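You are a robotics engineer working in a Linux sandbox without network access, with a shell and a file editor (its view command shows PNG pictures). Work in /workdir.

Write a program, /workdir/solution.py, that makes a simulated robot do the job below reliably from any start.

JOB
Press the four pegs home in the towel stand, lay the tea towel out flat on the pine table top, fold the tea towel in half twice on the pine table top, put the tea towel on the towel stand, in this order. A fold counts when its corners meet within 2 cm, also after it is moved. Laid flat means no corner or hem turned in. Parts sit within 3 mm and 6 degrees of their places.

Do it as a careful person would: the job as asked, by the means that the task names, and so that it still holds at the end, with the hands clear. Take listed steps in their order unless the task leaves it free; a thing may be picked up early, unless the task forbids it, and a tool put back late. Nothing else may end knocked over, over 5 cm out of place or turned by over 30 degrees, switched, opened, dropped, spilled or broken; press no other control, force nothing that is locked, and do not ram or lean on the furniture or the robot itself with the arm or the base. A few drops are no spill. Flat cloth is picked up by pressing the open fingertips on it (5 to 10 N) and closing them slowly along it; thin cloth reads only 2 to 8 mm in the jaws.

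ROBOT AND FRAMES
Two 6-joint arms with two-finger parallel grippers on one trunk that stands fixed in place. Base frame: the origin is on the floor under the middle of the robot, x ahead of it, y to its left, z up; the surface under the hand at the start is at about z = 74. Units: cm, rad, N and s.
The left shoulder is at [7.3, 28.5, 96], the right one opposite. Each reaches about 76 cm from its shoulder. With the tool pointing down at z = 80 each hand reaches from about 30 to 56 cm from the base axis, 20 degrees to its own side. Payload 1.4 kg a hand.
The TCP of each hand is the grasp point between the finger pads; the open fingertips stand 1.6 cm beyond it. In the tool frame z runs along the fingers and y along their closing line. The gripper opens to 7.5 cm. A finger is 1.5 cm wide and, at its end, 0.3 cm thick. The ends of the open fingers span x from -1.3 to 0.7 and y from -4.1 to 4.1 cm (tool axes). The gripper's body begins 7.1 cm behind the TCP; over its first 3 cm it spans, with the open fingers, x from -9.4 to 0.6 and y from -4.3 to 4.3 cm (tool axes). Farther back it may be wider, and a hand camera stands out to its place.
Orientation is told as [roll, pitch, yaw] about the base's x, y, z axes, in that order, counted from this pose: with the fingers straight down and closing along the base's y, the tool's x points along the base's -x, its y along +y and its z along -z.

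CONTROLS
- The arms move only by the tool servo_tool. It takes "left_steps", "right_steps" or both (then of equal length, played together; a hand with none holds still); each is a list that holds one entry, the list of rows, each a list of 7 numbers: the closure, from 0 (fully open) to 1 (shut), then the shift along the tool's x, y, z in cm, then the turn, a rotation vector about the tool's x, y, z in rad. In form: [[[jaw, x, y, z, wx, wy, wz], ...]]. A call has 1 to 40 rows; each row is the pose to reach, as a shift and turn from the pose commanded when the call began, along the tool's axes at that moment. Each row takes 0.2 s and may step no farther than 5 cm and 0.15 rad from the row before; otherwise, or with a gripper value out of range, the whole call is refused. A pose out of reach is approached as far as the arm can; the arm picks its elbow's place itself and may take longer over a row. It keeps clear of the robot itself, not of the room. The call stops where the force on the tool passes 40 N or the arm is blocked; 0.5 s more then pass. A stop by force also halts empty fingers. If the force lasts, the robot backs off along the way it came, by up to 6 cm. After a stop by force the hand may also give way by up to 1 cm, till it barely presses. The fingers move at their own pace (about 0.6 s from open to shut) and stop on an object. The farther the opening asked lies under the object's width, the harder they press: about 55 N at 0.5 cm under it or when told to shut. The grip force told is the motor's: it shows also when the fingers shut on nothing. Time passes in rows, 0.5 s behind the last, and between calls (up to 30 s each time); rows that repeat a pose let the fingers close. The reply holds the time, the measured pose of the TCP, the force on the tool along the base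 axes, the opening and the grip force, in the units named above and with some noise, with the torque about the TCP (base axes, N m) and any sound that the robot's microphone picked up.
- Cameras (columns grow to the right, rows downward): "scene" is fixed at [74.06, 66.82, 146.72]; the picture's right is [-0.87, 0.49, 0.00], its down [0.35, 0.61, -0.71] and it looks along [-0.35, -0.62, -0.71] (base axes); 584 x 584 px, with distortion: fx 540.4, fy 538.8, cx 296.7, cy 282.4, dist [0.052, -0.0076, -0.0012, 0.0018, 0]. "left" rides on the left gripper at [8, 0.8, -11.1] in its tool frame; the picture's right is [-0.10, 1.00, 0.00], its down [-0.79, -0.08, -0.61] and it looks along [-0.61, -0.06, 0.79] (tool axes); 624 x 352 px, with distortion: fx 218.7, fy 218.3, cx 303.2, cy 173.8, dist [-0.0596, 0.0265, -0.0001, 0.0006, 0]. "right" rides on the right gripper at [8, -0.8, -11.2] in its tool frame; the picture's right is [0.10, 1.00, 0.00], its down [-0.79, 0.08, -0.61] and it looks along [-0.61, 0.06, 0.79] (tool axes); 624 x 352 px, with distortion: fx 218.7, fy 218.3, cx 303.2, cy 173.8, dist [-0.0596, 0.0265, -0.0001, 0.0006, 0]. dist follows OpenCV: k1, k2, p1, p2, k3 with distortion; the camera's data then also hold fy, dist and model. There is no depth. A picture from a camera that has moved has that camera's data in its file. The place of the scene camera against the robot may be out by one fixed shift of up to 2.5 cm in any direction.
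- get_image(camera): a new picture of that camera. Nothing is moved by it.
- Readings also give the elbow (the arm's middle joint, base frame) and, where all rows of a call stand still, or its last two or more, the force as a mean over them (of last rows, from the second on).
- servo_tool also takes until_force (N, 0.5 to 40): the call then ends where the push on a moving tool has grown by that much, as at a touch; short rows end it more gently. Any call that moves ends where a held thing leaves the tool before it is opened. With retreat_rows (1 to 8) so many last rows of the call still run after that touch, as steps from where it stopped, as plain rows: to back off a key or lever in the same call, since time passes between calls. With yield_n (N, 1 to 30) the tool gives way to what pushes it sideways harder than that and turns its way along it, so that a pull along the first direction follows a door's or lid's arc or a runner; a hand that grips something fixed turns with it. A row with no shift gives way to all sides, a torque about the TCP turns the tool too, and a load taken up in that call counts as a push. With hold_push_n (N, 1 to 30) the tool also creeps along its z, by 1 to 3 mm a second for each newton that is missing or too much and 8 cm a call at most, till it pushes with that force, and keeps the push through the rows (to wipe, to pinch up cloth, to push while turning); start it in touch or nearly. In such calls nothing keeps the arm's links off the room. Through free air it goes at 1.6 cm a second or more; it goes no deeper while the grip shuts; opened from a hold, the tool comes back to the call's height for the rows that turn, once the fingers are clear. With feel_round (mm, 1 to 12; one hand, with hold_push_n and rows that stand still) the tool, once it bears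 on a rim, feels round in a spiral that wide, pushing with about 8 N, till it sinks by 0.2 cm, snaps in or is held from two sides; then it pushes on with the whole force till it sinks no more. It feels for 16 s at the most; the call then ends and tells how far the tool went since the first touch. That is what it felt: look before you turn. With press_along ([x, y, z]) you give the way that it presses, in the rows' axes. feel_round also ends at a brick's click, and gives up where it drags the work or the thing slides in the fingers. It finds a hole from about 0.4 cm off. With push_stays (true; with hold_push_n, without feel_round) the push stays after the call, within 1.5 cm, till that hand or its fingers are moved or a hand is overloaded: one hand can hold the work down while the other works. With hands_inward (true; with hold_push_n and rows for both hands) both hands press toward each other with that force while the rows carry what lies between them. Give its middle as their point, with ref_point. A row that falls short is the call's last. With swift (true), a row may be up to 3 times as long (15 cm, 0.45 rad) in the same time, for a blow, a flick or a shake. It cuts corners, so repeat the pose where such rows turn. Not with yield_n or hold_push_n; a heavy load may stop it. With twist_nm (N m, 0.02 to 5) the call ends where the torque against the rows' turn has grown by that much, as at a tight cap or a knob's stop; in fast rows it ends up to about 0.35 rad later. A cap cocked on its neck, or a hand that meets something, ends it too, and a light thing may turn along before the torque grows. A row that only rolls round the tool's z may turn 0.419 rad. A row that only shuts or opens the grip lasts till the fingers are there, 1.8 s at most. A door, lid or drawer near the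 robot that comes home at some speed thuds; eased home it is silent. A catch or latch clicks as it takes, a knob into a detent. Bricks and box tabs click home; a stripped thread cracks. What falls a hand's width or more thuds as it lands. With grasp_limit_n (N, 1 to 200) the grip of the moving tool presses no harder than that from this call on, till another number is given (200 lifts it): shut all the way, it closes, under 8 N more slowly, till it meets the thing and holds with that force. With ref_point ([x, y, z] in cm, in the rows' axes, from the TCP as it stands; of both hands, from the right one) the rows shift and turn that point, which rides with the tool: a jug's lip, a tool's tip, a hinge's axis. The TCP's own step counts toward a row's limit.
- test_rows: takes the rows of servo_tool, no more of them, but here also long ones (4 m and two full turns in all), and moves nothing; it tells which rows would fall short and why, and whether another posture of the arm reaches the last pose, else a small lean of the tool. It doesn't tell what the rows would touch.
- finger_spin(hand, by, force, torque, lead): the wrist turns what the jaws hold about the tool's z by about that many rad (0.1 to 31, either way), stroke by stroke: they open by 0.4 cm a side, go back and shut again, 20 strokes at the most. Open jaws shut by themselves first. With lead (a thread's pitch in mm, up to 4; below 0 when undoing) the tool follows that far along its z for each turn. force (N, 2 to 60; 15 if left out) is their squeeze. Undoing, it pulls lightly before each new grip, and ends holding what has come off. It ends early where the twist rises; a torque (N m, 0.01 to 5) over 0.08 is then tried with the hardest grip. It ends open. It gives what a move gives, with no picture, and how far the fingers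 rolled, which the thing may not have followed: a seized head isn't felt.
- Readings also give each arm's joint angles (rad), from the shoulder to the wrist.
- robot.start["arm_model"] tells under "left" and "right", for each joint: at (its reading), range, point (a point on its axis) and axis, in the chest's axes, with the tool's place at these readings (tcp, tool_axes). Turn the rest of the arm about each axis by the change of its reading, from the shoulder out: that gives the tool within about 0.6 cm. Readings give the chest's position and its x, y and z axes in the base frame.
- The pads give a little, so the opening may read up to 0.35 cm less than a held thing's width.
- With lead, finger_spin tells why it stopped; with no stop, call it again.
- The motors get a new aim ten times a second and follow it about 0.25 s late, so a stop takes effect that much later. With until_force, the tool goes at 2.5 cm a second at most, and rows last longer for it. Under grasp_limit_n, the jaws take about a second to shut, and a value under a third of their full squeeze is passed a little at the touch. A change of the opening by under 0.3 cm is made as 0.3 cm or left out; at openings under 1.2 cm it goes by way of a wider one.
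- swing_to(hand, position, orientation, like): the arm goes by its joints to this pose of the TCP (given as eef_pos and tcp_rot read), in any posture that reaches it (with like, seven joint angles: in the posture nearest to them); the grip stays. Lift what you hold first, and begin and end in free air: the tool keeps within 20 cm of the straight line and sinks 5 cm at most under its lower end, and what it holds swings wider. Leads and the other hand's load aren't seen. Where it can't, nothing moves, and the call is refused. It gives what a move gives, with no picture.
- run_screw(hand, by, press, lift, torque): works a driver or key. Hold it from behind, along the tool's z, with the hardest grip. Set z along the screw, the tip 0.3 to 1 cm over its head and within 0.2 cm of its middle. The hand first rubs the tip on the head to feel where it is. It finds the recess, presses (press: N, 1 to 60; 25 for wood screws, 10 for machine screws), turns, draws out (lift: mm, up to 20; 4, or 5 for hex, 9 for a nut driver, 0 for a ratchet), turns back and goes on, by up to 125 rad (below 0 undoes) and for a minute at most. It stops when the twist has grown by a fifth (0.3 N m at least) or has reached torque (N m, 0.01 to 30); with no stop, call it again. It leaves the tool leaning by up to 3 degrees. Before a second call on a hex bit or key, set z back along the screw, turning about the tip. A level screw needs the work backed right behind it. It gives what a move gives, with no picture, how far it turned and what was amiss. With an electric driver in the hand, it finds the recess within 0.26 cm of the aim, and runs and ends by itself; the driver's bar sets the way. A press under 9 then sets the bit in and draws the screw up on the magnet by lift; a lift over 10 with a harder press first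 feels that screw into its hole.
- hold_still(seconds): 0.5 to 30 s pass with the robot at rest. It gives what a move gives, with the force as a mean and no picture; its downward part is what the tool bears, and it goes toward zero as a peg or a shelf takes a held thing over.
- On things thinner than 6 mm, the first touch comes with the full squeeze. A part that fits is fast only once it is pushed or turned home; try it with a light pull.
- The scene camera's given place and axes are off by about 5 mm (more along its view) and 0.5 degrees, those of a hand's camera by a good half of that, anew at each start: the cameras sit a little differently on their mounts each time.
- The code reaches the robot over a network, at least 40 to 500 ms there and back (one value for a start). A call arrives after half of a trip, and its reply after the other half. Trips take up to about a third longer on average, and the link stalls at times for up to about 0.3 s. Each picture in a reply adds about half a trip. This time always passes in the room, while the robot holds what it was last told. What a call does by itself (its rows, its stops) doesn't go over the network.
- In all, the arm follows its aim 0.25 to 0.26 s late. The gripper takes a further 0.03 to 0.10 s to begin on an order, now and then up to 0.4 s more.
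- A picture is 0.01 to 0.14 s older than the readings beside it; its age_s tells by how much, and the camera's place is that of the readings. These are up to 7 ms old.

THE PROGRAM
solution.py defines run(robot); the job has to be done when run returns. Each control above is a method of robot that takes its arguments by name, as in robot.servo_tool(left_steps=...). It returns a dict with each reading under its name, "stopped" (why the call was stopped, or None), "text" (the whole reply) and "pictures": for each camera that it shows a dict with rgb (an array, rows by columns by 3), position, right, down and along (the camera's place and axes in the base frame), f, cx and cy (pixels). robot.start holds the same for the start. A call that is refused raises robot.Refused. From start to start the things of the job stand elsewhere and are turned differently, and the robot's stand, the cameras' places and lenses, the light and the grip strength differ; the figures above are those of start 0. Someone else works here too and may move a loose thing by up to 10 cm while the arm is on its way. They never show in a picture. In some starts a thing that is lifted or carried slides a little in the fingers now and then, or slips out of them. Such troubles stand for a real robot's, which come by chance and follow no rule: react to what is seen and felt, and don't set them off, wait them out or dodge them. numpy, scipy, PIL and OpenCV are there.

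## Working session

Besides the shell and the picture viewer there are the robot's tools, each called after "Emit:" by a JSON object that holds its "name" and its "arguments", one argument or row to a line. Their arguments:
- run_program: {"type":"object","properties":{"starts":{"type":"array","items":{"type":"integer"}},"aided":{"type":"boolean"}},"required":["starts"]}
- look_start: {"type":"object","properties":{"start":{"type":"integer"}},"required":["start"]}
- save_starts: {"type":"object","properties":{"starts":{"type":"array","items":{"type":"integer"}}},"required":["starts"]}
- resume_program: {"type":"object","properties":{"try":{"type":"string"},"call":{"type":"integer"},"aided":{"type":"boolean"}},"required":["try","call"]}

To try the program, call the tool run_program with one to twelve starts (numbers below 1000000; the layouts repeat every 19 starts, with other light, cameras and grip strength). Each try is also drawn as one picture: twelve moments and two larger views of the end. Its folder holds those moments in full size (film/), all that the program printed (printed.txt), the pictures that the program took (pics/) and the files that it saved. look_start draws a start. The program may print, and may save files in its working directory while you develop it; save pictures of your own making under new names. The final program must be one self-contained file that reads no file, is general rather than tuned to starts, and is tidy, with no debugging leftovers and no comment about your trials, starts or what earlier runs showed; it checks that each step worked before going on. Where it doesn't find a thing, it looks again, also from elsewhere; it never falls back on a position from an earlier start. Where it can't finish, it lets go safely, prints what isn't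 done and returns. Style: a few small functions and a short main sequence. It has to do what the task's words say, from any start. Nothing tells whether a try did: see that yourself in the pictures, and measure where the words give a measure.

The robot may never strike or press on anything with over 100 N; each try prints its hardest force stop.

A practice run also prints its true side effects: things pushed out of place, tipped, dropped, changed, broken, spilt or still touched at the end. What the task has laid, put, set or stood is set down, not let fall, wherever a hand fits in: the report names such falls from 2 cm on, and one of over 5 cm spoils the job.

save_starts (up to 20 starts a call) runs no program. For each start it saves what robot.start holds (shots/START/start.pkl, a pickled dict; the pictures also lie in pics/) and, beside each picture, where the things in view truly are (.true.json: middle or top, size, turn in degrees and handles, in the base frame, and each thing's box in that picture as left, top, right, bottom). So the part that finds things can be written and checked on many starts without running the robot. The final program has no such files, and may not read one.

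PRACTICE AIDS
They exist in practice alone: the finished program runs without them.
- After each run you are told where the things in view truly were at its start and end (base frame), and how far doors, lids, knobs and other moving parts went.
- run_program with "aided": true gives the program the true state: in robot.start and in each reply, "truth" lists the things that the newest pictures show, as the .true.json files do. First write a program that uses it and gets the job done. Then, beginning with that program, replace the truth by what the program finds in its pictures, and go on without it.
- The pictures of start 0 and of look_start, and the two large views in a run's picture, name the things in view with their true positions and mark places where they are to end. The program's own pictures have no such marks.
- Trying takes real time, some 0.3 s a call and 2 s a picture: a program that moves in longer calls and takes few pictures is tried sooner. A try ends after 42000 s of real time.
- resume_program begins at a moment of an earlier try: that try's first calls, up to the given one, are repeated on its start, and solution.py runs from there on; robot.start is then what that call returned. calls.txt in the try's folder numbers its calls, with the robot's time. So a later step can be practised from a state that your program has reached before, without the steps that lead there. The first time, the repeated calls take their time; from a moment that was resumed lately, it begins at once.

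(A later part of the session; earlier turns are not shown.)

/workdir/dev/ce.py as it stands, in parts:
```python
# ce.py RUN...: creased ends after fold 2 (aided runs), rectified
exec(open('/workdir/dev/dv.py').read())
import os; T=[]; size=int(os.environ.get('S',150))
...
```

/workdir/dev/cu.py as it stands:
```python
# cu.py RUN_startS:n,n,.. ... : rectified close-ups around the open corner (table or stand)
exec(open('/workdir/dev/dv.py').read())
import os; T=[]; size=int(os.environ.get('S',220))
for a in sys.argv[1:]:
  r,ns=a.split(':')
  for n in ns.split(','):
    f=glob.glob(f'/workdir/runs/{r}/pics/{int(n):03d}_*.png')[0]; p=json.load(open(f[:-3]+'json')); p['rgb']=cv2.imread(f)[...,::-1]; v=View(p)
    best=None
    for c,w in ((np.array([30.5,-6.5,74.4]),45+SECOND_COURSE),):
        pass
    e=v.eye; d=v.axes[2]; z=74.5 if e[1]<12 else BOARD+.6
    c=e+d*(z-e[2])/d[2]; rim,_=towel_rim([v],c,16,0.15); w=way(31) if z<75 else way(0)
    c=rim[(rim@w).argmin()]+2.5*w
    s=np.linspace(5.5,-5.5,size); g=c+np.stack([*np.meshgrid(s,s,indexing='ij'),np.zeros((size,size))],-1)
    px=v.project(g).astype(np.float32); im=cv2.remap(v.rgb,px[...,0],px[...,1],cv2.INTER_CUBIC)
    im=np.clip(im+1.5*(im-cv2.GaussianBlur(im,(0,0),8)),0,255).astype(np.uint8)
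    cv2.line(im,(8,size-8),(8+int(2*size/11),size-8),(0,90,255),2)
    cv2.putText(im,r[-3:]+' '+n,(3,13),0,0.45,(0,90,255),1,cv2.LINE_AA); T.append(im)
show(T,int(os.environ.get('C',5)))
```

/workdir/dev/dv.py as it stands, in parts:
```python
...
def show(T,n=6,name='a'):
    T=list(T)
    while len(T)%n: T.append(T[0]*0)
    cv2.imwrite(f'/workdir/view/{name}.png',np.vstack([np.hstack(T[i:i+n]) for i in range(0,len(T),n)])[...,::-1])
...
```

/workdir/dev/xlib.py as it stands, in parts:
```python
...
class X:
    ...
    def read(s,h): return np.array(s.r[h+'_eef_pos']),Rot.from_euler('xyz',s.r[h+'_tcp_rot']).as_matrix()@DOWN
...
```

View /workdir/view/a.png

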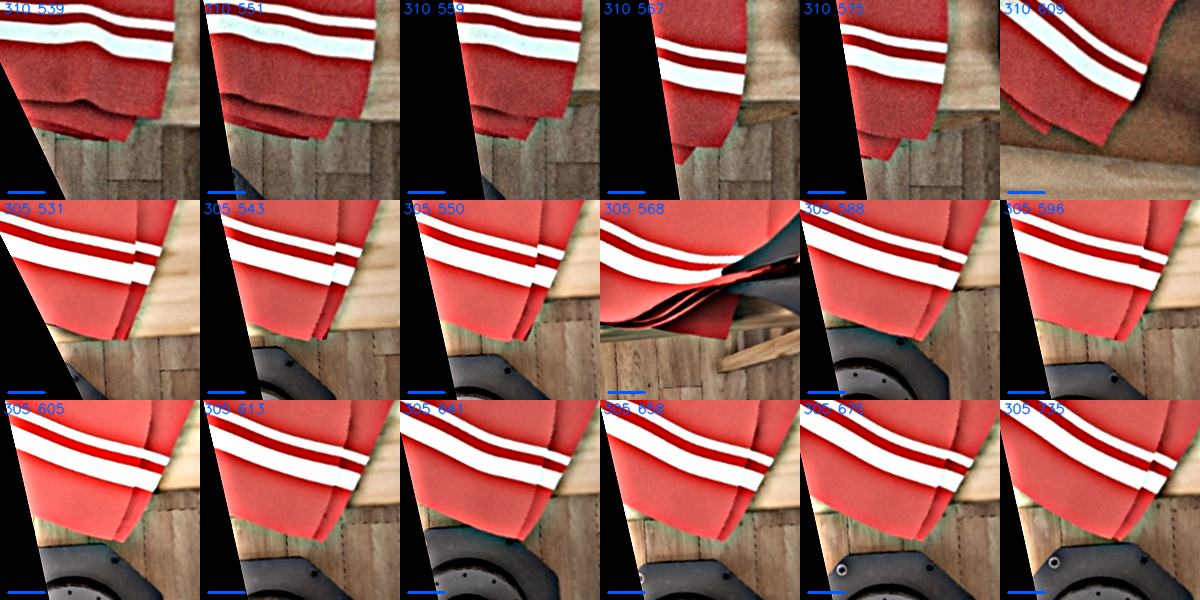

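```bash
cd /workdir; cat dev/clib.py | head -60
```

```text
# ---- cloth experiments
CAL = {0: ([47.95, 27.23, -3.31], [[0.04, -0.32, 0.12], [-1.0, -2.45, 2.97], [0.42, -0.54, -2.44]], [0.77, 0.48, -0.97]),
       10: ([51.86, 29.41, 15.08], [[0.03, 0.24, -0.2], [0.26, 3.63, 0.51], [1.71, 1.23, -2.2]], [-0.34, 0.19, -0.4]),
       11: ([51.69, 37.25, -10.38], [[0.09, -0.06, -0.09], [-1.71, -2.7, -1.34], [-0.53, 5.72, -1.86]], [1.24, -1.28, -0.17]),
       12: ([51.42, 35.05, 18.93], [[-0.22, -0.02, 0.34], [0.33, -3.1, 0.7], [0.34, 2.33, -1.18]], [-0.01, -0.02, -0.34]),
       2: ([50.01, 41.83, 8.02], [[0.16, -0.0, -0.01], [-2.04, -1.5, 0.56], [2.08, -1.09, -5.65]], [0.74, -0.22, -0.2]),
       8: ([50.16, 30.68, 17.93], [[0.08, 0.16, 0.46], [-1.02, 2.84, 1.76], [1.26, -1.53, -2.0]], [-0.6, 0.74, -0.46]),
       9: ([50.64, 35.45, -5.15], [[-0.12, 0.17, -0.27], [0.53, 2.58, -1.02], [0.99, 2.95, -0.11]], [-0.13, -0.29, -0.1])}
def resumed(robot, start=None):
    robot.start = dict(robot.start, **{'chest position': [0, 0, 96.0], 'arm_model': {h: {'point': [[6.0, y, -4.09]]} for h, y in (('left', 30.), ('right', -30.))}})
    cell = Cell(robot); pic = robot.get_image(camera='scene')['pictures']['scene']; eye = np.array(pic['position'])
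    if start is None:
        c = truth('towel stand')[0]['centre']; start = min(CAL, key=lambda s: norm(np.array(CAL[s][0][:2]) - c[:2]))
    stand, tw, shift = CAL[start]; tw = np.radians(tw)
    cell.stand, cell.scene_error = np.array(stand), (motion(eye, tw[0]), np.array(shift)); cell.left.twist, cell.right.twist = tw[1:]
    for arm in (cell.left, cell.right):
        arm.jaw = float(arm.width() < 0.8) or 1 - arm.width() / 7.5
        arm.command = arm.reading()
    return cell
def corners():
    return np.array(truth('tea towel')[0]['own_corners'])
def report(cell, name, *hands):
    cell.scene(); T = truth('tea towel'); n = DBG['n']
    for arm in hands: arm.look()
    if not T: T = truth('tea towel')
    tips = [(a.pose()[0] + FINGER * a.pose()[1][:, 2]).round(1).tolist() + [a.width()] for a in (cell.left, cell.right)]
    log(name, f'v{n}', *([np.array(T[0]['own_corners']), 'open', T[0]['lies_open'], 'top', T[0]['top_z'], {k: v for k, v in T[0].items() if k not in ('name', 'centre', 'corners', 'top_z', 'own_corners', 'lies_open', 'box')} or ''] if T else []), 'tips', tips)
def cpose(arm, tip, along, side, forward=0):
    facing = along - 90
    turn = lean(along, forward) @ lean(facing, side) @ hand(facing)
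    return tip - FINGER * turn[:, 2], turn
def creach(arm, tip, along, side=15, forward=0, margin=1.0):
    for f in range(int(forward), 95, 2):
        p = cpose(arm, tip, along, side, f)
        if arm.reaches(*p, margin): return p
    log('no reach', arm.side, tip); return cpose(arm, tip, along, side, forward)
def ppose(arm, tip, facing, least=5, bias=0):
    for t in range(least, 48, 2):
        turn = lean(facing + 90, bias) @ lean(facing, t) @ hand(facing); p = tip - FINGER * turn[:, 2], turn
        if arm.reaches(p[0] + 3 * UP, turn, 1.0): return p
    log('no pinch reach', arm.side, tip, facing); return p
def pinch(poses, jaw=0.55, force=7, looks=False, lift=3):
    move({a: [(p + 3 * UP, R)] for a, (p, R) in poses.items()}, jaw)
    move({a: [(p + 0.5 * UP, R), a.pressing(p - 0.3 * UP, R, force)] for a, (p, R) in poses.items()}, step=1.5)
    for a in poses:
        if looks: a.look()
    log('pressed', *[(a.pose()[0] - poses[a][0]).round(1) for a in poses], 'roll', *[np.degrees(a.pose()[1][2, 1]).round(1) for a in poses])
    steps = {a.side + '_steps': [[[j, 0, 0, 0, 0, 0, 0] for j in ((2 * jaw + 1) / 3, (jaw + 2) / 3, 1, 1)]] for a in poses}
    r = next(iter(poses)).robot.servo_tool(**steps)
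    for a in poses: a.state, a.jaw = r, 1.0
    w = [a.width() for a in poses]
    for _ in range(3):
        try: move({a: [(p + lift * UP, R)] for a, (p, R) in poses.items()}, step=2); break
        except Trouble: pass
    log('pinched', w, [a.width() for a in poses])
```

```bash
cd /workdir; cat > /tmp/m.py <<'E'
exec(open('/workdir/dev/dv.py').read())
r=sys.argv[1]; T=[]
for n in sys.argv[2].split(','):
    f=glob.glob(f'/workdir/runs/{r}/pics/{int(n):03d}_*.png')[0]; im=cv2.imread(f)[...,::-1]
    if 'scene' in f: im=im[90:390,60:460]
    im=cv2.resize(im,(400,226 if 'scene' not in f else 300)); 
    if im.shape[0]>226: im=cv2.resize(im,(301,226)); im=np.pad(im,((0,0),(0,99),(0,0)))
    im=np.ascontiguousarray(im); cv2.putText(im,n,(3,13),0,0.45,(0,90,255),1,cv2.LINE_AA); T.append(im)
show(T,3)
E
cp /tmp/m.py dev/raw.py; python3 dev/raw.py 138_start310 521,523,527,547,584,598,600,609,617
```

```text
(no output)
```

View /workdir/view/a.png

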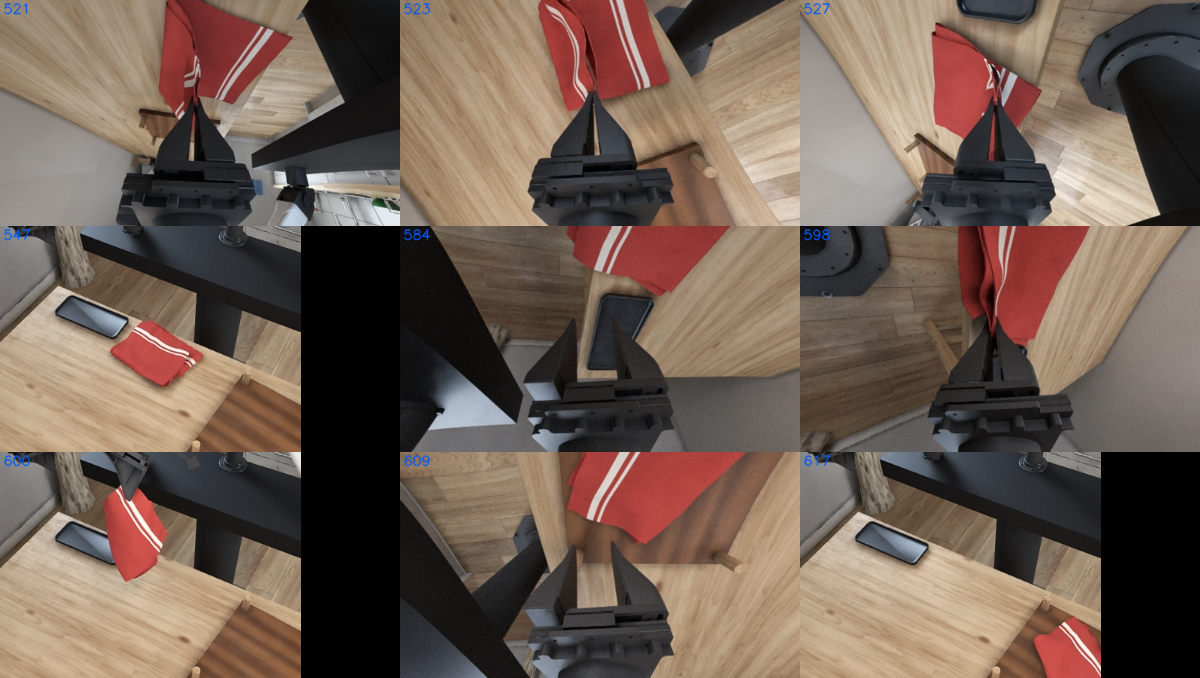

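```bash
cd /workdir; for s in 299 301; do ls runs/138_start$s/pics/*.png | tail -22 | xargs -n1 basename | tr '\n' ' ' | sed 's/.png//g'; echo; done; S=200 C=6 python3 dev/cu.py 138_start310:448,453,484,491,521,539
```

```text
480_right 483_left 485_right 510_scene 513_right 522_right 535_right 540_left 549_right 551_left 557_right 559_left 562_right 575_left 584_scene 585_scene 588_left 596_left 612_left 614_scene 623_left 631_scene 
457_right 460_left 462_right 489_scene 492_right 500_right 508_right 521_right 525_left 534_right 537_left 540_right 553_left 562_scene 563_scene 566_left 574_left 582_left 596_left 598_scene 607_left 615_scene 
```

View /workdir/view/a.png

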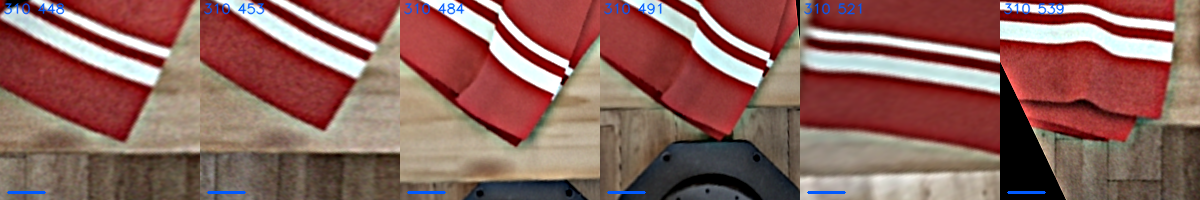

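```bash
cd /workdir; cat > /tmp/s.py <<'E'
import numpy as np
D={299:([54.4,27.8],[[42.5, 28.0, 76.4], [43.2, 26.2, 75.8], [41.8, 26.7, 75.8], [41.8, 26.7, 76.1]]),
300:([53.1,41.5],[[41.4, 36.9, 76.2], [41.7, 37.5, 75.8], [41.5, 37.4, 76.0], [41.4, 37.7, 76.1]]),
301:([51.2,39.3],[[40.2, 34.3, 76.1], [41.6, 33.0, 75.8], [40.6, 33.5, 75.9], [40.6, 33.4, 76.1]]),
302:([49.7,35.3],[[39.5, 28.3, 76.4], [39.4, 28.1, 75.8], [39.2, 28.6, 75.9], [39.7, 28.9, 76.3]]),
303:([50.8,36.8],[[42.1, 28.3, 76.3], [41.4, 28.9, 75.8], [41.2, 28.8, 76.0], [41.9, 28.7, 76.1]]),
304:([49,27],[[37.4, 24.0, 76.3], [36.8, 24.1, 75.8], [36.7, 24.4, 75.9], [37.3, 24.2, 76.1]]),
305:([38.9,1.7],[[27.0, -1.7, 74.9], [28.6, -1.6, 74.0], [27.5, -1.8, 74.1], [26.8, -1.9, 74.3]]),
306:([50.7,42.5],[[39.0, 37.4, 76.3], [39.2, 38.0, 75.8], [39.1, 38.8, 75.9], [39.3, 38.3, 76.1]]),
307:([52.7,34.5],[[42.8, 26.7, 76.2], [43.4, 27.4, 75.8], [42.7, 27.2, 76.0], [42.3, 27.0, 76.1]]),
308:([51.9,24.5],[[39.9, 24.2, 76.3], [40.3, 25.3, 75.8], [40.1, 25.0, 75.9], [40.0, 25.3, 76.1]]),
309:([49.3,34.9],[[39.5, 27.3, 76.2], [40.4, 27.0, 75.8], [39.6, 27.4, 75.8], [39.5, 27.5, 76.1]])}
R=[]
for s,(m,c) in D.items():
    c=np.array(c)[:,:2]; d=np.array(m)-c.mean(0); a=np.arctan2(d[1],d[0])-np.radians(49)
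    M=np.array([[np.cos(a),np.sin(a)],[-np.sin(a),np.cos(a)]]); A,B,C,Dd=c@M.T
    R.append(np.r_[B-C,Dd-C,A-Dd,A-B]); print(s,R[-1].round(1))
print('B-C D-C A-D A-B (hem, side)',np.mean(R,0).round(2),np.std(R,0).round(2))
E
python3 /tmp/s.py; for t in su t1 t3 t4; do echo == $t; head -3 dev/$t.py | cut -c1-200; done; python3 dev/su.py 137 | cut -c1-220
```

```text
299 [ 1.3  0.6  0.   0.  -0.4  1.4 -1.8  0.8]
300 [ 0.1  0.2 -0.2  0.2  0.4 -0.7  0.  -0.7]
301 [ 1.1 -0.1  0.  -0.1 -0.7  0.7 -1.8  0.7]
302 [ 0.3 -0.4  0.4  0.4 -0.  -0.6  0.   0.2]
303 [ 0.2  0.1  0.7 -0.   0.2 -0.4  0.8 -0.5]
304 [ 0.3 -0.2  0.6  0.2  0.2 -0.1  0.5  0.3]
305 [ 0.8  0.8 -0.5 -0.5  0.1  0.3 -1.3 -0.9]
306 [ 0.5 -0.7  0.4 -0.3  0.2 -0.9  0.1 -0.6]
307 [ 0.6  0.3 -0.3 -0.3  0.6 -0.2 -0.4 -0.8]
308 [-0.1  0.3 -0.3  0.1  0.8 -0.8  0.6 -1. ]
309 [ 0.9 -0.2 -0.1  0.1  0.  -0.2 -0.9  0.1]
B-C D-C A-D A-B (hem, side) [ 0.55  0.07  0.06 -0.02  0.12 -0.14 -0.37 -0.22] [0.43 0.42 0.4  0.25 0.39 0.67 0.89 0.63]
== su
# su.py RUN: one line per start
import sys,glob,json,numpy as np
def g(v): return '['+' '.join(map(g,v))+']' if isinstance(v,list) else '%.1f'%v
== t1
exec(open('/workdir/dev/dv.py').read())
def g(v): return ' '.join('%4.1f'%x for x in v)
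print('along: D at begin->settled->end | Ltip-D0, A-Ltip settled, A-D: settled opened away ironed | C drag | Rtip-C0, B-Rtip, B-C: settled opened away ironed || lateral A-D settled/ironed, B-C')
== t3
exec(open('/workdir/dev/dv.py').read())
import re
def g(v): return ' '.join('%5.1f'%x for x in v)
== t4
exec(open('/workdir/dev/dv.py').read())
def g(v): return ' '.join('%4.1f'%x for x in v)
for run in sys.argv[1:]:
287 w0.15 z[-1.4] w0.18 z[-1.3] F33.6/39.6 w0.15 z[-1.0] w0.20 z[-1.9] AD[-0.0 0.3 0.7] BC[0.7 0.8 0.6] w0.24 z[-2.9 -2.1] f2 1.0 [[-0.3 -0.6 0.3] [0.4 -0.0 -0.1] [-0.4 0.0 0.1] [-0.4 0.1 0.2]] i1.1 w0.40 z[-2.7 -0.9 -1.
288 w0.18 z[-2.4] w0.16 z[-1.2] F33.2/39.0 w0.16 z[-1.8] w0.16 z[-1.8] AD[-0.9 -0.5 0.2] BC[0.1 -0.1 0.5] w0.24 z[-2.5 -2.0] f2 0.9 [[0.1 -0.5 0.4] [-0.0 -0.2 -0.1] [0.0 0.2 0.1] [0.0 0.5 0.2]] i1.0 w0.40 z[-3.0 -2.0 -2.
289 w0.18 z[-2.1] w0.18 z[-1.7] F33.4/39.6 w0.18 z[-1.7] w0.18 z[-1.9] AD[-0.4 -0.5 0.1] BC[0.3 0.5 1.1] w0.27 z[-2.3 -2.1] f2 0.9 [[0.3 -0.5 0.5] [0.1 -0.2 -0.1] [-0.1 0.2 0.1] [0.1 0.1 0.2]] i0.6 w0.41 z[-2.4 -1.4 -1.5
290 w0.18 z[-1.5] w0.18 z[-2.0] F33.4/39.3 w0.18 z[-1.6] w0.18 z[-1.6] AD[-0.2 0.0 0.2] BC[0.3 0.4 1.0] w0.25 z[-2.5 -1.8] f2 1.8 [[-0.8 0.1 0.3] [0.1 -0.1 -0.1] [-0.1 0.1 0.1] [-0.9 1.4 0.3]] i1.8 w0.41 z[-3.2 -1.5 -2.1
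291 w0.17 z[-1.8] w0.15 z[-1.1] F33.4/39.3 w0.20 z[-1.7] w0.20 z[-1.9] AD[0.3 -0.1 0.2] BC[0.1 0.5 0.3] w0.25 z[-2.5 -2.0] f2 0.8 [[0.1 -0.4 0.5] [0.3 -0.1 -0.1] [-0.3 0.1 0.1] [0.2 -0.1 0.2]] i0.7 w0.41 z[-3.1 -1.4 -2.5
292 w0.17 z[-1.6] w0.17 z[-1.5] F33.4/39.1 w0.17 z[-2.1] w0.19 z[-2.1] AD[0.1 0.2 0.1] BC[0.2 0.2 0.5] w0.25 z[-2.1 -1.6] f2 1.0 [[0.5 -0.5 0.5] [0.1 -0.1 -0.1] [-0.1 0.1 0.1] [0.5 0.4 0.2]] i0.8 w0.42 z[-2.6 -1.6 -2.0 -
293 w0.18 z[-1.6] w0.16 z[-1.3] F33.5/39.3 w0.16 z[-1.4] w0.18 z[-2.0] AD[0.5 0.2 0.1] BC[0.2 0.5 0.2] w0.28 z[-2.5 -2.1] f2 1.0 [[-0.4 -0.2 0.4] [0.3 0.3 -0.1] [-0.3 -0.3 0.1] [-0.4 -0.3 0.2]] i1.1 w0.39 z[-3.0 -0.9 -2.
294 w0.15 z[-1.8] w0.11 z[-0.8] notF33.3/37.9 w0.15 z[-1.6] w0.19 z[-1.4] F33.8/39.4 w0.15 z[-1.6] w0.19 z[-1.2] AD[-1.1 -0.5 -0.1] BC[1.0 -0.4 0.9] w0.27 z[-2.4 -2.4] f2 1.6 [[0.3 -0.4 0.6] [-0.1 -0.0 -0.1] [0.1 0.0 0.1
295 w0.18 z[-2.4] w0.18 z[-1.2] F33.4/39.4 w0.18 z[-1.4] w0.18 z[-1.6] AD[0.7 0.1 0.2] BC[0.9 0.5 0.2] w0.26 z[-2.7 -2.4] f2 1.1 [[0.4 -0.4 0.5] [0.3 0.5 -0.1] [-0.3 -0.5 0.1] [0.3 -0.4 0.2]] i1.1 w0.38 z[-1.8 -0.5 -1.9 
296 w0.15 z[-2.0] w0.17 z[-1.1] F33.2/39.4 w0.08 z[-1.2] w0.20 z[-2.2] AD[0.2 0.3 0.2] BC[1.0 0.5 0.7] w0.27 z[-2.6 -2.1] f2 1.8 [[0.4 -1.0 0.5] [0.3 0.7 0.0] [-0.3 -0.7 0.0] [0.7 -1.1 0.3]] i1.9 w0.39 z[-3.2 -1.4 -2.8 -
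297 w0.19 z[-2.2] w0.19 z[-1.7] F33.4/38.1 w0.17 z[-1.5] w0.19 z[-1.5] AD[-0.8 -0.2 0.6] BC[1.1 -0.1 1.1] w0.26 z[-2.7 -2.1] f2 1.3 [[-1.1 0.5 0.4] [0.1 0.3 -0.1] [-0.1 -0.3 0.1] [-0.8 0.5 0.2]] i1.3 w0.39 z[-2.8 -1.1 -1
298 w0.19 z[-1.8] w0.16 z[-1.4] F33.4/39.1 w0.19 z[-1.3] w0.19 z[-2.1] AD[-0.6 -0.3 0.1] BC[0.9 0.4 0.6] w0.24 z[-2.5 -2.1] f2 1.7 [[-0.0 -0.2 0.7] [0.1 -0.1 -0.1] [-0.1 0.1 0.1] [-0.7 1.3 0.2]] i1.6 w0.41 z[-3.1 -1.9 -2
```

```bash
cd /workdir; cat dev/mk2.py | head -40; cat dev/mk.py | head -30; cat build.sh; sed -n '505,560p' runs/138_start305/calls.txt | cut -c1-90 | grep -n "image" ; head -3 runs/138_start305/calls.txt | cut -c1-200; sed -n 1,60p src/p5_arm.py
```

```text
# mk2.py RUN_start 'variant dict': fold-2 lay-down experiment
import sys,json,subprocess
D=[json.loads(l) for l in open(f'/workdir/runs/{sys.argv[1]}/data.jsonl')]
i=[k for k,d in enumerate(D) if d['kind']=='tl0' and d['fold']==2][0]; T0,B=D[i],D[i+1]
lean=[d for d in D[:i] if d['kind']=='face'][-1]['lean']
subprocess.run(['python3','/workdir/dev/mk.py',sys.argv[1],'/workdir/dev/x_f2.py',f'T0={T0!r}\nB0={B!r}\nLEAN={lean}\nV={sys.argv[2]}\n'])
print('resume at',T0['c'])
# mk.py RUN_start "experiment file": build a resume experiment with that try's calibration
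import sys,re,subprocess
log=open(f'/workdir/runs/{sys.argv[1]}/log.txt').read(); m=re.findall(r'calibration (\[.*?\]) (\[\[.*?\]\]) (\[.*?\])',log)[-1]
lib=open('/workdir/dev/clib.py').read(); lib=lib[lib.index('def resumed'):lib.index('    return cell')+16]
body=open(sys.argv[2]).read() if sys.argv[2].endswith('.py') else 'def experiment(robot):\n    cell = resumed(robot)\n    '+sys.argv[2]+'\n'
open('/workdir/dev/var.py','w').write(f'\n\nCAL = {{0: ({", ".join(m)})}}\n'+lib.replace('start=None','start=0')+'\n'+'\n'.join(sys.argv[3:])+'\n'+body)
subprocess.run(['/workdir/build.sh','dev/spy.py','dev/var.py'])
#!/bin/bash
cd /workdir; cat src/p*.py dev/debug.py "$@" > solution.py; python3 -m py_compile solution.py; date
18:522 810.0 s get_image
28:532 827.3 s get_image
37:541 840.6 s get_image
45:549 852.5 s get_image
53:557 864.1 s get_image
1 2.3 s servo_tool
2 2.5 s get_image
3 5.7 s servo_tool


# ---------------------------------------------------------------- the arms

FULL_STRETCH = 51.45  # from shoulder to wrist
STIFFNESS = 1900.0, 7800.0, 7800.0  # of wrist, elbow and shoulder, in N cm per rad
GEAR_PLAY = 0.6  # sideways, at the fingertips


class Arm:
    """One arm. A pose is a pair of the TCP's place and the tool's axes, corrected for the wrist's measured twist."""

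    def __init__(self, robot, side):
        self.robot, self.side, self.state = robot, side, robot.start
        self.root = at(robot.start["arm_model"][side]["point"][0], robot.start["chest position"][2])
        self.twist, self.jaw = np.zeros(3), float(self.width() < 7)
        self.command, self.adrift, self.sounds = self.reading(), False, ""
        self.view = None  # the hand camera's last picture
        self.peg = None  # the held peg's foot in the tool's axes, and the tool's axes that stand it upright
        self.pressed = None  # the pose in which the fingertips press on the cloth

    def width(self):
        return self.state[self.side + "_gripper_width"]

    def reading(self):
        turn = Rotation.from_euler("xyz", self.state[self.side + "_tcp_rot"]).as_matrix() @ DOWN
        return np.array(self.state[self.side + "_eef_pos"], float), turn

    def joints(self, point, turn):
        """For a pose: the places of shoulder, wrist and hub, and the axes of the two joints between the last two."""
        hub = point - 16.55 * turn[:, 2] - 4.4 * turn[:, 0]
        out = unit(at(hub - self.root, 0))
        across = np.cross(UP, out)
        down = unit(turn[:, 2] - across * (turn[:, 2] @ across))
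        return self.root + 2 * out, hub - 7.4 * down, hub, across, np.cross(across, down)

    def spare_reach(self, point, turn):
        shoulder, wrist = self.joints(*self.as_read(point, turn))[:2]
        return FULL_STRETCH - norm(wrist - shoulder)

    def reaches(self, point, turn, margin=1.5):
        """Whether the pose leaves this margin of reach and keeps the wrist's joints within their ranges."""
        point, turn = self.as_read(point, turn)
        shoulder, wrist, hub, across, back = self.joints(point, turn)
        span, out = min(norm(wrist - shoulder), 51.5), np.cross(across, UP)
        forearm = np.arctan2((wrist - shoulder)[2], (wrist - shoulder) @ out) - np.arccos((span - 62 / span) / 50.4)
        pitch = np.arctan2((hub - wrist) @ out, (wrist - hub)[2])
        return span < FULL_STRETCH - margin and forearm - pitch < 0.17 and back @ turn[:, 0] > np.cos(2.0)

    def error(self, point, turn, twist):
        """What takes a pose as read to the true one if the wrist's joints are off by twist.

        The readings are right in place, though not in angle, for fingers that point straight down ahead."""
        def bend(point, turn):
            _, wrist, hub, across, back = self.joints(point, turn)
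            return motion(wrist, twist[1] * across) @ motion(hub, twist[0] * back + twist[2] * turn[:, 2])

        ahead, error = self.root + [35, 0, -15], bend(point, turn)
        error[:3, 3] += ahead - moved(bend(ahead, DOWN), ahead, DOWN)[0]
        return error
```

```bash
cd /workdir; printf 'def experiment(robot):\n    calibrate(Cell(robot))\n' > dev/var.py; ./build.sh dev/spy.py dev/var.py; sed -n '530,536p' runs/138_start305/calls.txt; cat dev/debug.py | head -50; grep -n "def \|spy\|wrap" dev/spy.py | head -40
```

```text
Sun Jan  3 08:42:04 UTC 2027
530 825.9 s servo_tool
531 827.1 s hold_still
532 827.3 s get_image
533 829.2 s servo_tool
534 831.0 s servo_tool
535 832.7 s servo_tool
536 834.3 s servo_tool


# ---- dev wrapper
import pickle, time, traceback
np.set_printoptions(precision=2, suppress=True, linewidth=200)
DBG = dict(n=0, clock=0, truth=None, fits=[], views=[], calls=0)
LOG = open('log.txt', 'w')
def truth(name):
    return [t for t in DBG['truth'] or [] if t['name'] == name and 'centre' in t]
def log(*a):
    print(f"{DBG['clock']:6.1f} c{DBG['calls']} p{DBG['n']}", *[round(float(x), 2) if isinstance(x, (float, np.floating)) else (x.round(2).tolist() if isinstance(x, np.ndarray) else x) for x in a], file=LOG, flush=True)
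def note(view, outline, merit, x):
    DBG['fits'].append((DBG['n'], view.project(outline), float(merit), np.array(x)))
_fit = fit
def fit(view, outline, *a, **k):
    r = _fit(view, outline, *a, **k); note(view, outline(r[0][None])[0], r[1], r[0]); return r
class Spy:
    def __init__(s, robot): s.r = robot; s.start = robot.start; s.Refused = robot.Refused; DBG['truth'] = robot.start.get('truth')
    def __getattr__(s, name):
        def f(**kw):
            r = getattr(s.r, name)(**kw); DBG['clock'] = r.get('clock', DBG['clock']); DBG['calls'] += 1
            if name == 'get_image': DBG['truth'] = r.get('truth')
            w = [r.get(h + '_gripper_width') for h in ('left', 'right')]; o = DBG.get('w', w); DBG['w'] = [b if a is None else a for a, b in zip(w, o)]
            if any(a is not None and b is not None and 0.05 < b < 0.9 and a < 0.9 and abs(a - b) > 0.025 for a, b in zip(w, o)): log('  width', o, w, r.get('left_finger_force'), r.get('right_finger_force'))
            if r.get('heard') or r.get('stopped'): log('  !!', name, r.get('heard'), r.get('stopped'))
            for k in r:
                if 'out of reach' in k: log('  !!', k, r[k])
            return r
        return f
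def _spy_view(f):
    def g(self, *a, **k):
        v = f(self, *a, **k); DBG['n'] += 1
        d = dict(v.__dict__); d['rgb'] = v.rgb.astype(np.uint8); d['truth'] = DBG['truth']; d['clock'] = DBG['clock']
        if isinstance(self, Arm): d['pose'] = self.pose(); d['width'] = self.width(); d['q'] = self.state[self.side + '_joint angles']; d['read'] = self.reading()
        pickle.dump(d, open(f"v{DBG['n']:03d}_{getattr(self, 'side', 'scene')}.pkl", 'wb'))
        return v
    return g
Arm.look = _spy_view(Arm.look); Cell.scene = _spy_view(Cell.scene)
_run = run
def run(robot):
    t = time.time()
    try:
        (experiment if 'experiment' in globals() else _run)(Spy(robot))
    except Exception:
        log(traceback.format_exc()); print(traceback.format_exc().splitlines()[-1][:150])
    pickle.dump(DBG['fits'], open('fits.pk', 'wb')); print('real s', int(time.time() - t))
def pegs_near(arm):
    P = truth('pine peg')
    if not P: return ''
    p, R = arm.pose(); t = min(P, key=lambda t: norm(t['centre'] - p)); c = np.array(t['centre']); S = truth('towel stand'); d = ''
6:def rec(kind, **k):
8:def towel():
10:def rel(c, o, t): return (np.array(c) - o) @ np.array([way(t), way(t + 90), UP]).T
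11:def spread(c): return norm(c[:, None] - c).max()
12:def peek():
16:def wrap(name, after):
18:    def g(*a, **k):
21:        except Exception: log('spy failed', name, traceback.format_exc().splitlines()[-1])
25:def _keep(self, robot): _init(self, robot); DBG['cell'] = self
27:def _corner(r, view, guess, inward, spread=4):
30:wrap('find_corner', _corner)
31:def _held(kind, arms):
35:wrap('pinch', lambda r, arm, *a: _held('pinch', [arm]))
37:def scoop(arm, lip, overhang, inward, side):
45:def iron_corner(arm, corner, inward, facing):
50:def _laid(r, cell, tips, course, *a):
54:wrap('lay_onto', _laid)
55:def _flat(r, corners, area, slack):
57:wrap('lies_flat', _flat)
58:wrap('find_tray', lambda r, view: rec('tray', off=None if r is None else r.mean(0) - truth('peg tray')[0]['centre']))
59:def _end(r, cell, *a):
61:wrap('put_on_stand', _end)
63:def close_slowly(arm, pose):
68:def let_go(*arms):
74:def draw(vectors, *a):
78:def settle(tips, *a, **k): DBG['tips'] = tips; _settle(tips, *a, **k)
79:def _ironed(r, *a):
81:wrap('fold_once', _ironed)
84:def _tl(tag):
87:def together(*a, **k):
91:def settle(*a, **k):
97:def _mw2(self):
101:def lay_onto(cell, tips, course, path, corner=None):
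```

Emit:
{"name": "run_program", "arguments": {
  "starts": [305],
  "aided": true
}}

```text
start 305: the program ran to its end; ended at 28 s after 18 calls; force stops 0; side effects: none; picture: runs/139_start305/film.png
truly, at the start (base frame, cm): towel stand middle [51.6, 34.0, 74.8], turned -111.0 degrees; pine peg middle [37.6, -23.8, 77.4], turned -94.0 degrees; pine peg middle [37.2, -29.0, 77.4], turned -94.0 degrees; pine peg middle [36.9, -34.2, 77.4], turned -94.0 degrees; pine peg middle [36.5, -39.4, 77.4], turned -94.0 degrees; tea towel middle [58.4, -30.1, 75.2], its own corners [[44.1, -16.2, 74.1], [46.0, -40.5, 74.1], [71.2, -42.8, 74.1], [70.9, -19.5, 74.1]], 48% lying open; pine table top top [69.5, 40.0, 74.0], turned -90.0 degrees; towel stand top [51.6, 34.0, 75.7], turned -111.0 degrees; peg tray middle [37.1, -31.6, 74.6], turned -94.0 degrees
truly, at the end (base frame, cm): towel stand middle [51.6, 34.0, 74.8], turned -111.0 degrees; pine peg middle [37.6, -23.8, 77.4], turned -94.0 degrees; pine peg middle [37.2, -29.0, 77.4], turned -94.0 degrees; pine peg middle [36.9, -34.2, 77.4], turned -94.0 degrees; pine peg middle [36.5, -39.4, 77.4], turned -94.0 degrees; tea towel middle [58.4, -30.1, 75.2], its own corners [[44.1, -16.2, 74.1], [46.0, -40.5, 74.1], [71.2, -42.8, 74.1], [70.9, -19.5, 74.1]], 48% lying open; pine table top top [69.5, 40.0, 74.0], turned -90.0 degrees; towel stand top [51.6, 34.0, 75.7], turned -111.0 degrees; peg tray middle [37.1, -31.6, 74.6], turned -94.0 degrees
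real s 26
```

```bash
cd /workdir; grep get_image runs/138_start305/calls.txt | tail -26 | awk '{printf $1" "}'; echo; grep calibration runs/139_start305/log.txt; sed -n 60,214p src/p5_arm.py
```

```text
473 485 493 494 497 504 522 532 541 549 557 565 582 592 601 609 617 625 641 651 660 668 676 684 705 715 
  27.2 c18 p6 calibration [51.96, 34.24, -20.46] [[-0.0, -0.04, 0.72], [-1.0, 4.86, 3.12], [2.21, -0.18, -0.28]] [0.83, -0.2, -1.97] 8.66 [4, 4, 4, 3, 3] [51.6, 34.0, 74.8]
        return error

    def as_true(self, point, turn):
        return moved(self.error(point, turn, self.twist), point, turn)

    def as_read(self, point, turn):
        pose = point, turn
        for _ in range(2):
            pose = moved(np.linalg.inv(self.error(*pose, self.twist)), point, turn)
        return pose

    def pose(self):
        return self.as_true(*self.reading())

    def tip(self):
        point, turn = self.pose()
        return point + FINGER * turn[:, 2]

    def goal(self):
        return self.as_true(*self.command)

    def outward(self, point, tilt):
        """The pose at point whose fingers lean away from the shoulder by tilt."""
        facing = heading(np.asarray(point) - self.root)
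        return np.array(point, float), lean(facing, tilt) @ hand(facing)

    def least_tilt(self, point, least):
        return next((tilt for tilt in range(least, 60, 2)
                     if self.reaches(*self.outward(point, tilt), np.interp(tilt, [30, 40], [2.6, 1.5]))), 60)

    def placed(self, tip, turn, towards=None, margins=(2.5, 1.0)):
        """The pose with the fingertips at tip, turned so but leaning as much as the reach asks for."""
        towards = heading(tip - self.root) if towards is None else towards
        for margin, tilt in itertools.product(margins, sorted(range(-30, 70, 2), key=abs)):
            if self.reaches(*tip_at(tip, lean(towards, tilt) @ turn), margin):
                return tip_at(tip, lean(towards, tilt) @ turn)
        return tip_at(tip, turn)

    def can_take(self, *poses):
        """Whether the arm gets through these poses without meeting the robot."""
        rows = copy.copy(self).rows(poses, [])
        return "would fall short" not in self.robot.test_rows(**{self.side + "_steps": rows})["text"]

    def pressing(self, point, turn, force):
        """The pose to command so that the soft joints press straight down with force at this pose."""
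        shoulder, wrist = self.joints(point, turn)[:2]
        pose = point, turn
        for pivot, stiffness in zip((wrist, self.state[self.side + "_elbow"], shoulder), STIFFNESS):
            pose = moved(motion(pivot, np.cross(point - pivot, -force * UP) / stiffness), *pose)
        return pose

    def rows(self, poses, jaws):
        """The servo rows for these poses, the last of which becomes the commanded one."""
        (origin, axes), rows = self.command, []
        for k, pose in enumerate(poses):
            point, turn = self.command = self.as_read(*pose)
            self.jaw = jaws[k] if k < len(jaws) else self.jaw
            rows.append([self.jaw, *(axes.T @ (point - origin)), *rotvec(axes.T @ turn)])
        return [rows]

    def move(self, *poses, **options):
        move({self: poses}, **options)

    def grip(self, jaw):
        self.move(self.goal(), jaw=jaw)

    def shift(self, vector, **options):
        point, turn = self.goal()
        self.move((point + vector, turn), **options)

    def anchor(self):
        """In free air: makes the commanded pose known again after a call that was cut short."""
        if self.adrift:
            point, turn = self.command
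            with contextlib.suppress(self.robot.Refused):
                self.state = self.robot.swing_to(
                    hand=self.side, position=list(point), like=self.state[self.side + "_joint angles"],
                    orientation=list(Rotation.from_matrix(turn @ DOWN).as_euler("xyz")))
                self.adrift = False

    def make_way(self):
        """Goes out to its side, so that the other arm can work in the middle."""
        self.move(self.outward(at([32, 1.3 * self.root[1]], 96), 5))
        self.anchor()

    def look(self):
        """A picture from the hand at rest, with the gripper hidden in it."""
        self.state = self.robot.hold_still(seconds=0.5)
        view = View(self.robot.get_image(camera=self.side)["pictures"][self.side])
        point, turn = self.reading()
        parts = [itertools.product((-9, -0.2), (-5.3, 5.3), (-7, -10))]
        for side in (-1, 1):
            inner = side * self.width() / 2
            parts.append([*itertools.product((-1.3, 0.8), (inner, inner + side * 0.4), [1.8]),
                          *itertools.product((-4, 0.8), (inner, inner + side * 2.6), [-6]),
                          *itertools.product((-9, 0.5), (inner - side * 2, inner + side * 2.6), [-7.5])])
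        for part in parts:
            view.hide(point + np.array(list(part)) @ turn.T)
        self.view = view.corrected(self.error(point, turn, self.twist))
        return self.view


def play(paths, jaws=None, **options):
    """Runs one row for each pose of each arm's path, with the jaws listed for it. Gives the rows left, and why."""
    count = max(map(len, paths.values()))
    for first in range(0, count, 40):
        steps = {arm.side + "_steps": arm.rows(path[first:first + 40], (jaws or {}).get(arm, [])[first:])
                 for arm, path in paths.items()}
        reply = next(iter(paths)).robot.servo_tool(**steps, **options)
        for arm in paths:
            arm.state = reply
            arm.sounds += reply.get("heard") or ""
        why = reply["stopped"] or " ".join(f"{key}: {reply[key]}" for key in reply if "out of reach" in key)
        if why:
            row = re.search(r"row (\d+)", why)
            done = first + int(row[1] if row else 1)
            for arm, path in paths.items():
                short = re.search(arm.side + r" hand out of reach.*?short by ([\d.]+)", why)
                cut_short = reply["stopped"] or short and float(short[1]) > 0.3
                arm.command, arm.adrift = arm.reading() if cut_short else arm.as_read(*path[:done][-1]), True
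            return max(count - done, 1), why
    return 0, None


def move(stations, jaw=None, step=4.0, rest=1, patience=3):
    """Takes the arms together through their lists of poses, in straight lines; goes on after a harmless stop."""
    paths = {arm: [arm.goal()] for arm in stations}
    for poses in zip(*stations.values()):
        legs = [(path[-1], pose) for path, pose in zip(paths.values(), poses)]
        count = 1 + int(max(max(norm(b[0] - a[0]) / step, norm(rotvec(a[1].T @ b[1])) / 0.13) for a, b in legs))
        for path, leg in zip(paths.values(), legs):
            path += [between(*leg, (i + 1) / count) for i in range(count)]
    left, why = play({arm: path[1:] + path[-1:] * rest for arm, path in paths.items()},
                     None if jaw is None else {arm: [jaw] for arm in paths})
    if why and max(norm(arm.goal()[0] - path[-1][0]) for arm, path in paths.items()) + 2 * ("reach" not in why) > 1:
        patience -= 1 if "reach" in why or "left the tool" in why else 2
        if patience < 0:
            raise Trouble(f"a move was cut short ({why})")
        move({arm: path[-max(left - rest, 1):] for arm, path in paths.items()}, None, step + 0.1, rest, patience)


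def together(*stations, **options):
    """Moves the arms through stations that each give a pose for every arm."""
    move({arm: [station[arm] for station in stations] for arm in stations[0]}, **options)


def settle(tips, axes=(1, 1, 1), steps=4):
    """Pushes the commands on until the fingertips, which the joints' friction holds back, are at their places."""
    for _ in range(steps):
        misses = {arm: (tip - arm.tip()) * axes for arm, tip in tips.items()}
        poses = {arm: (arm.goal()[0] + miss * min(1, 0.8 / norm(miss)), arm.goal()[1])
                 for arm, miss in misses.items() if norm(miss) > 0.25}
        poses = {arm: pose for arm, pose in poses.items() if arm.spare_reach(*pose) > 0.4}
        if poses:
            together(poses)
```

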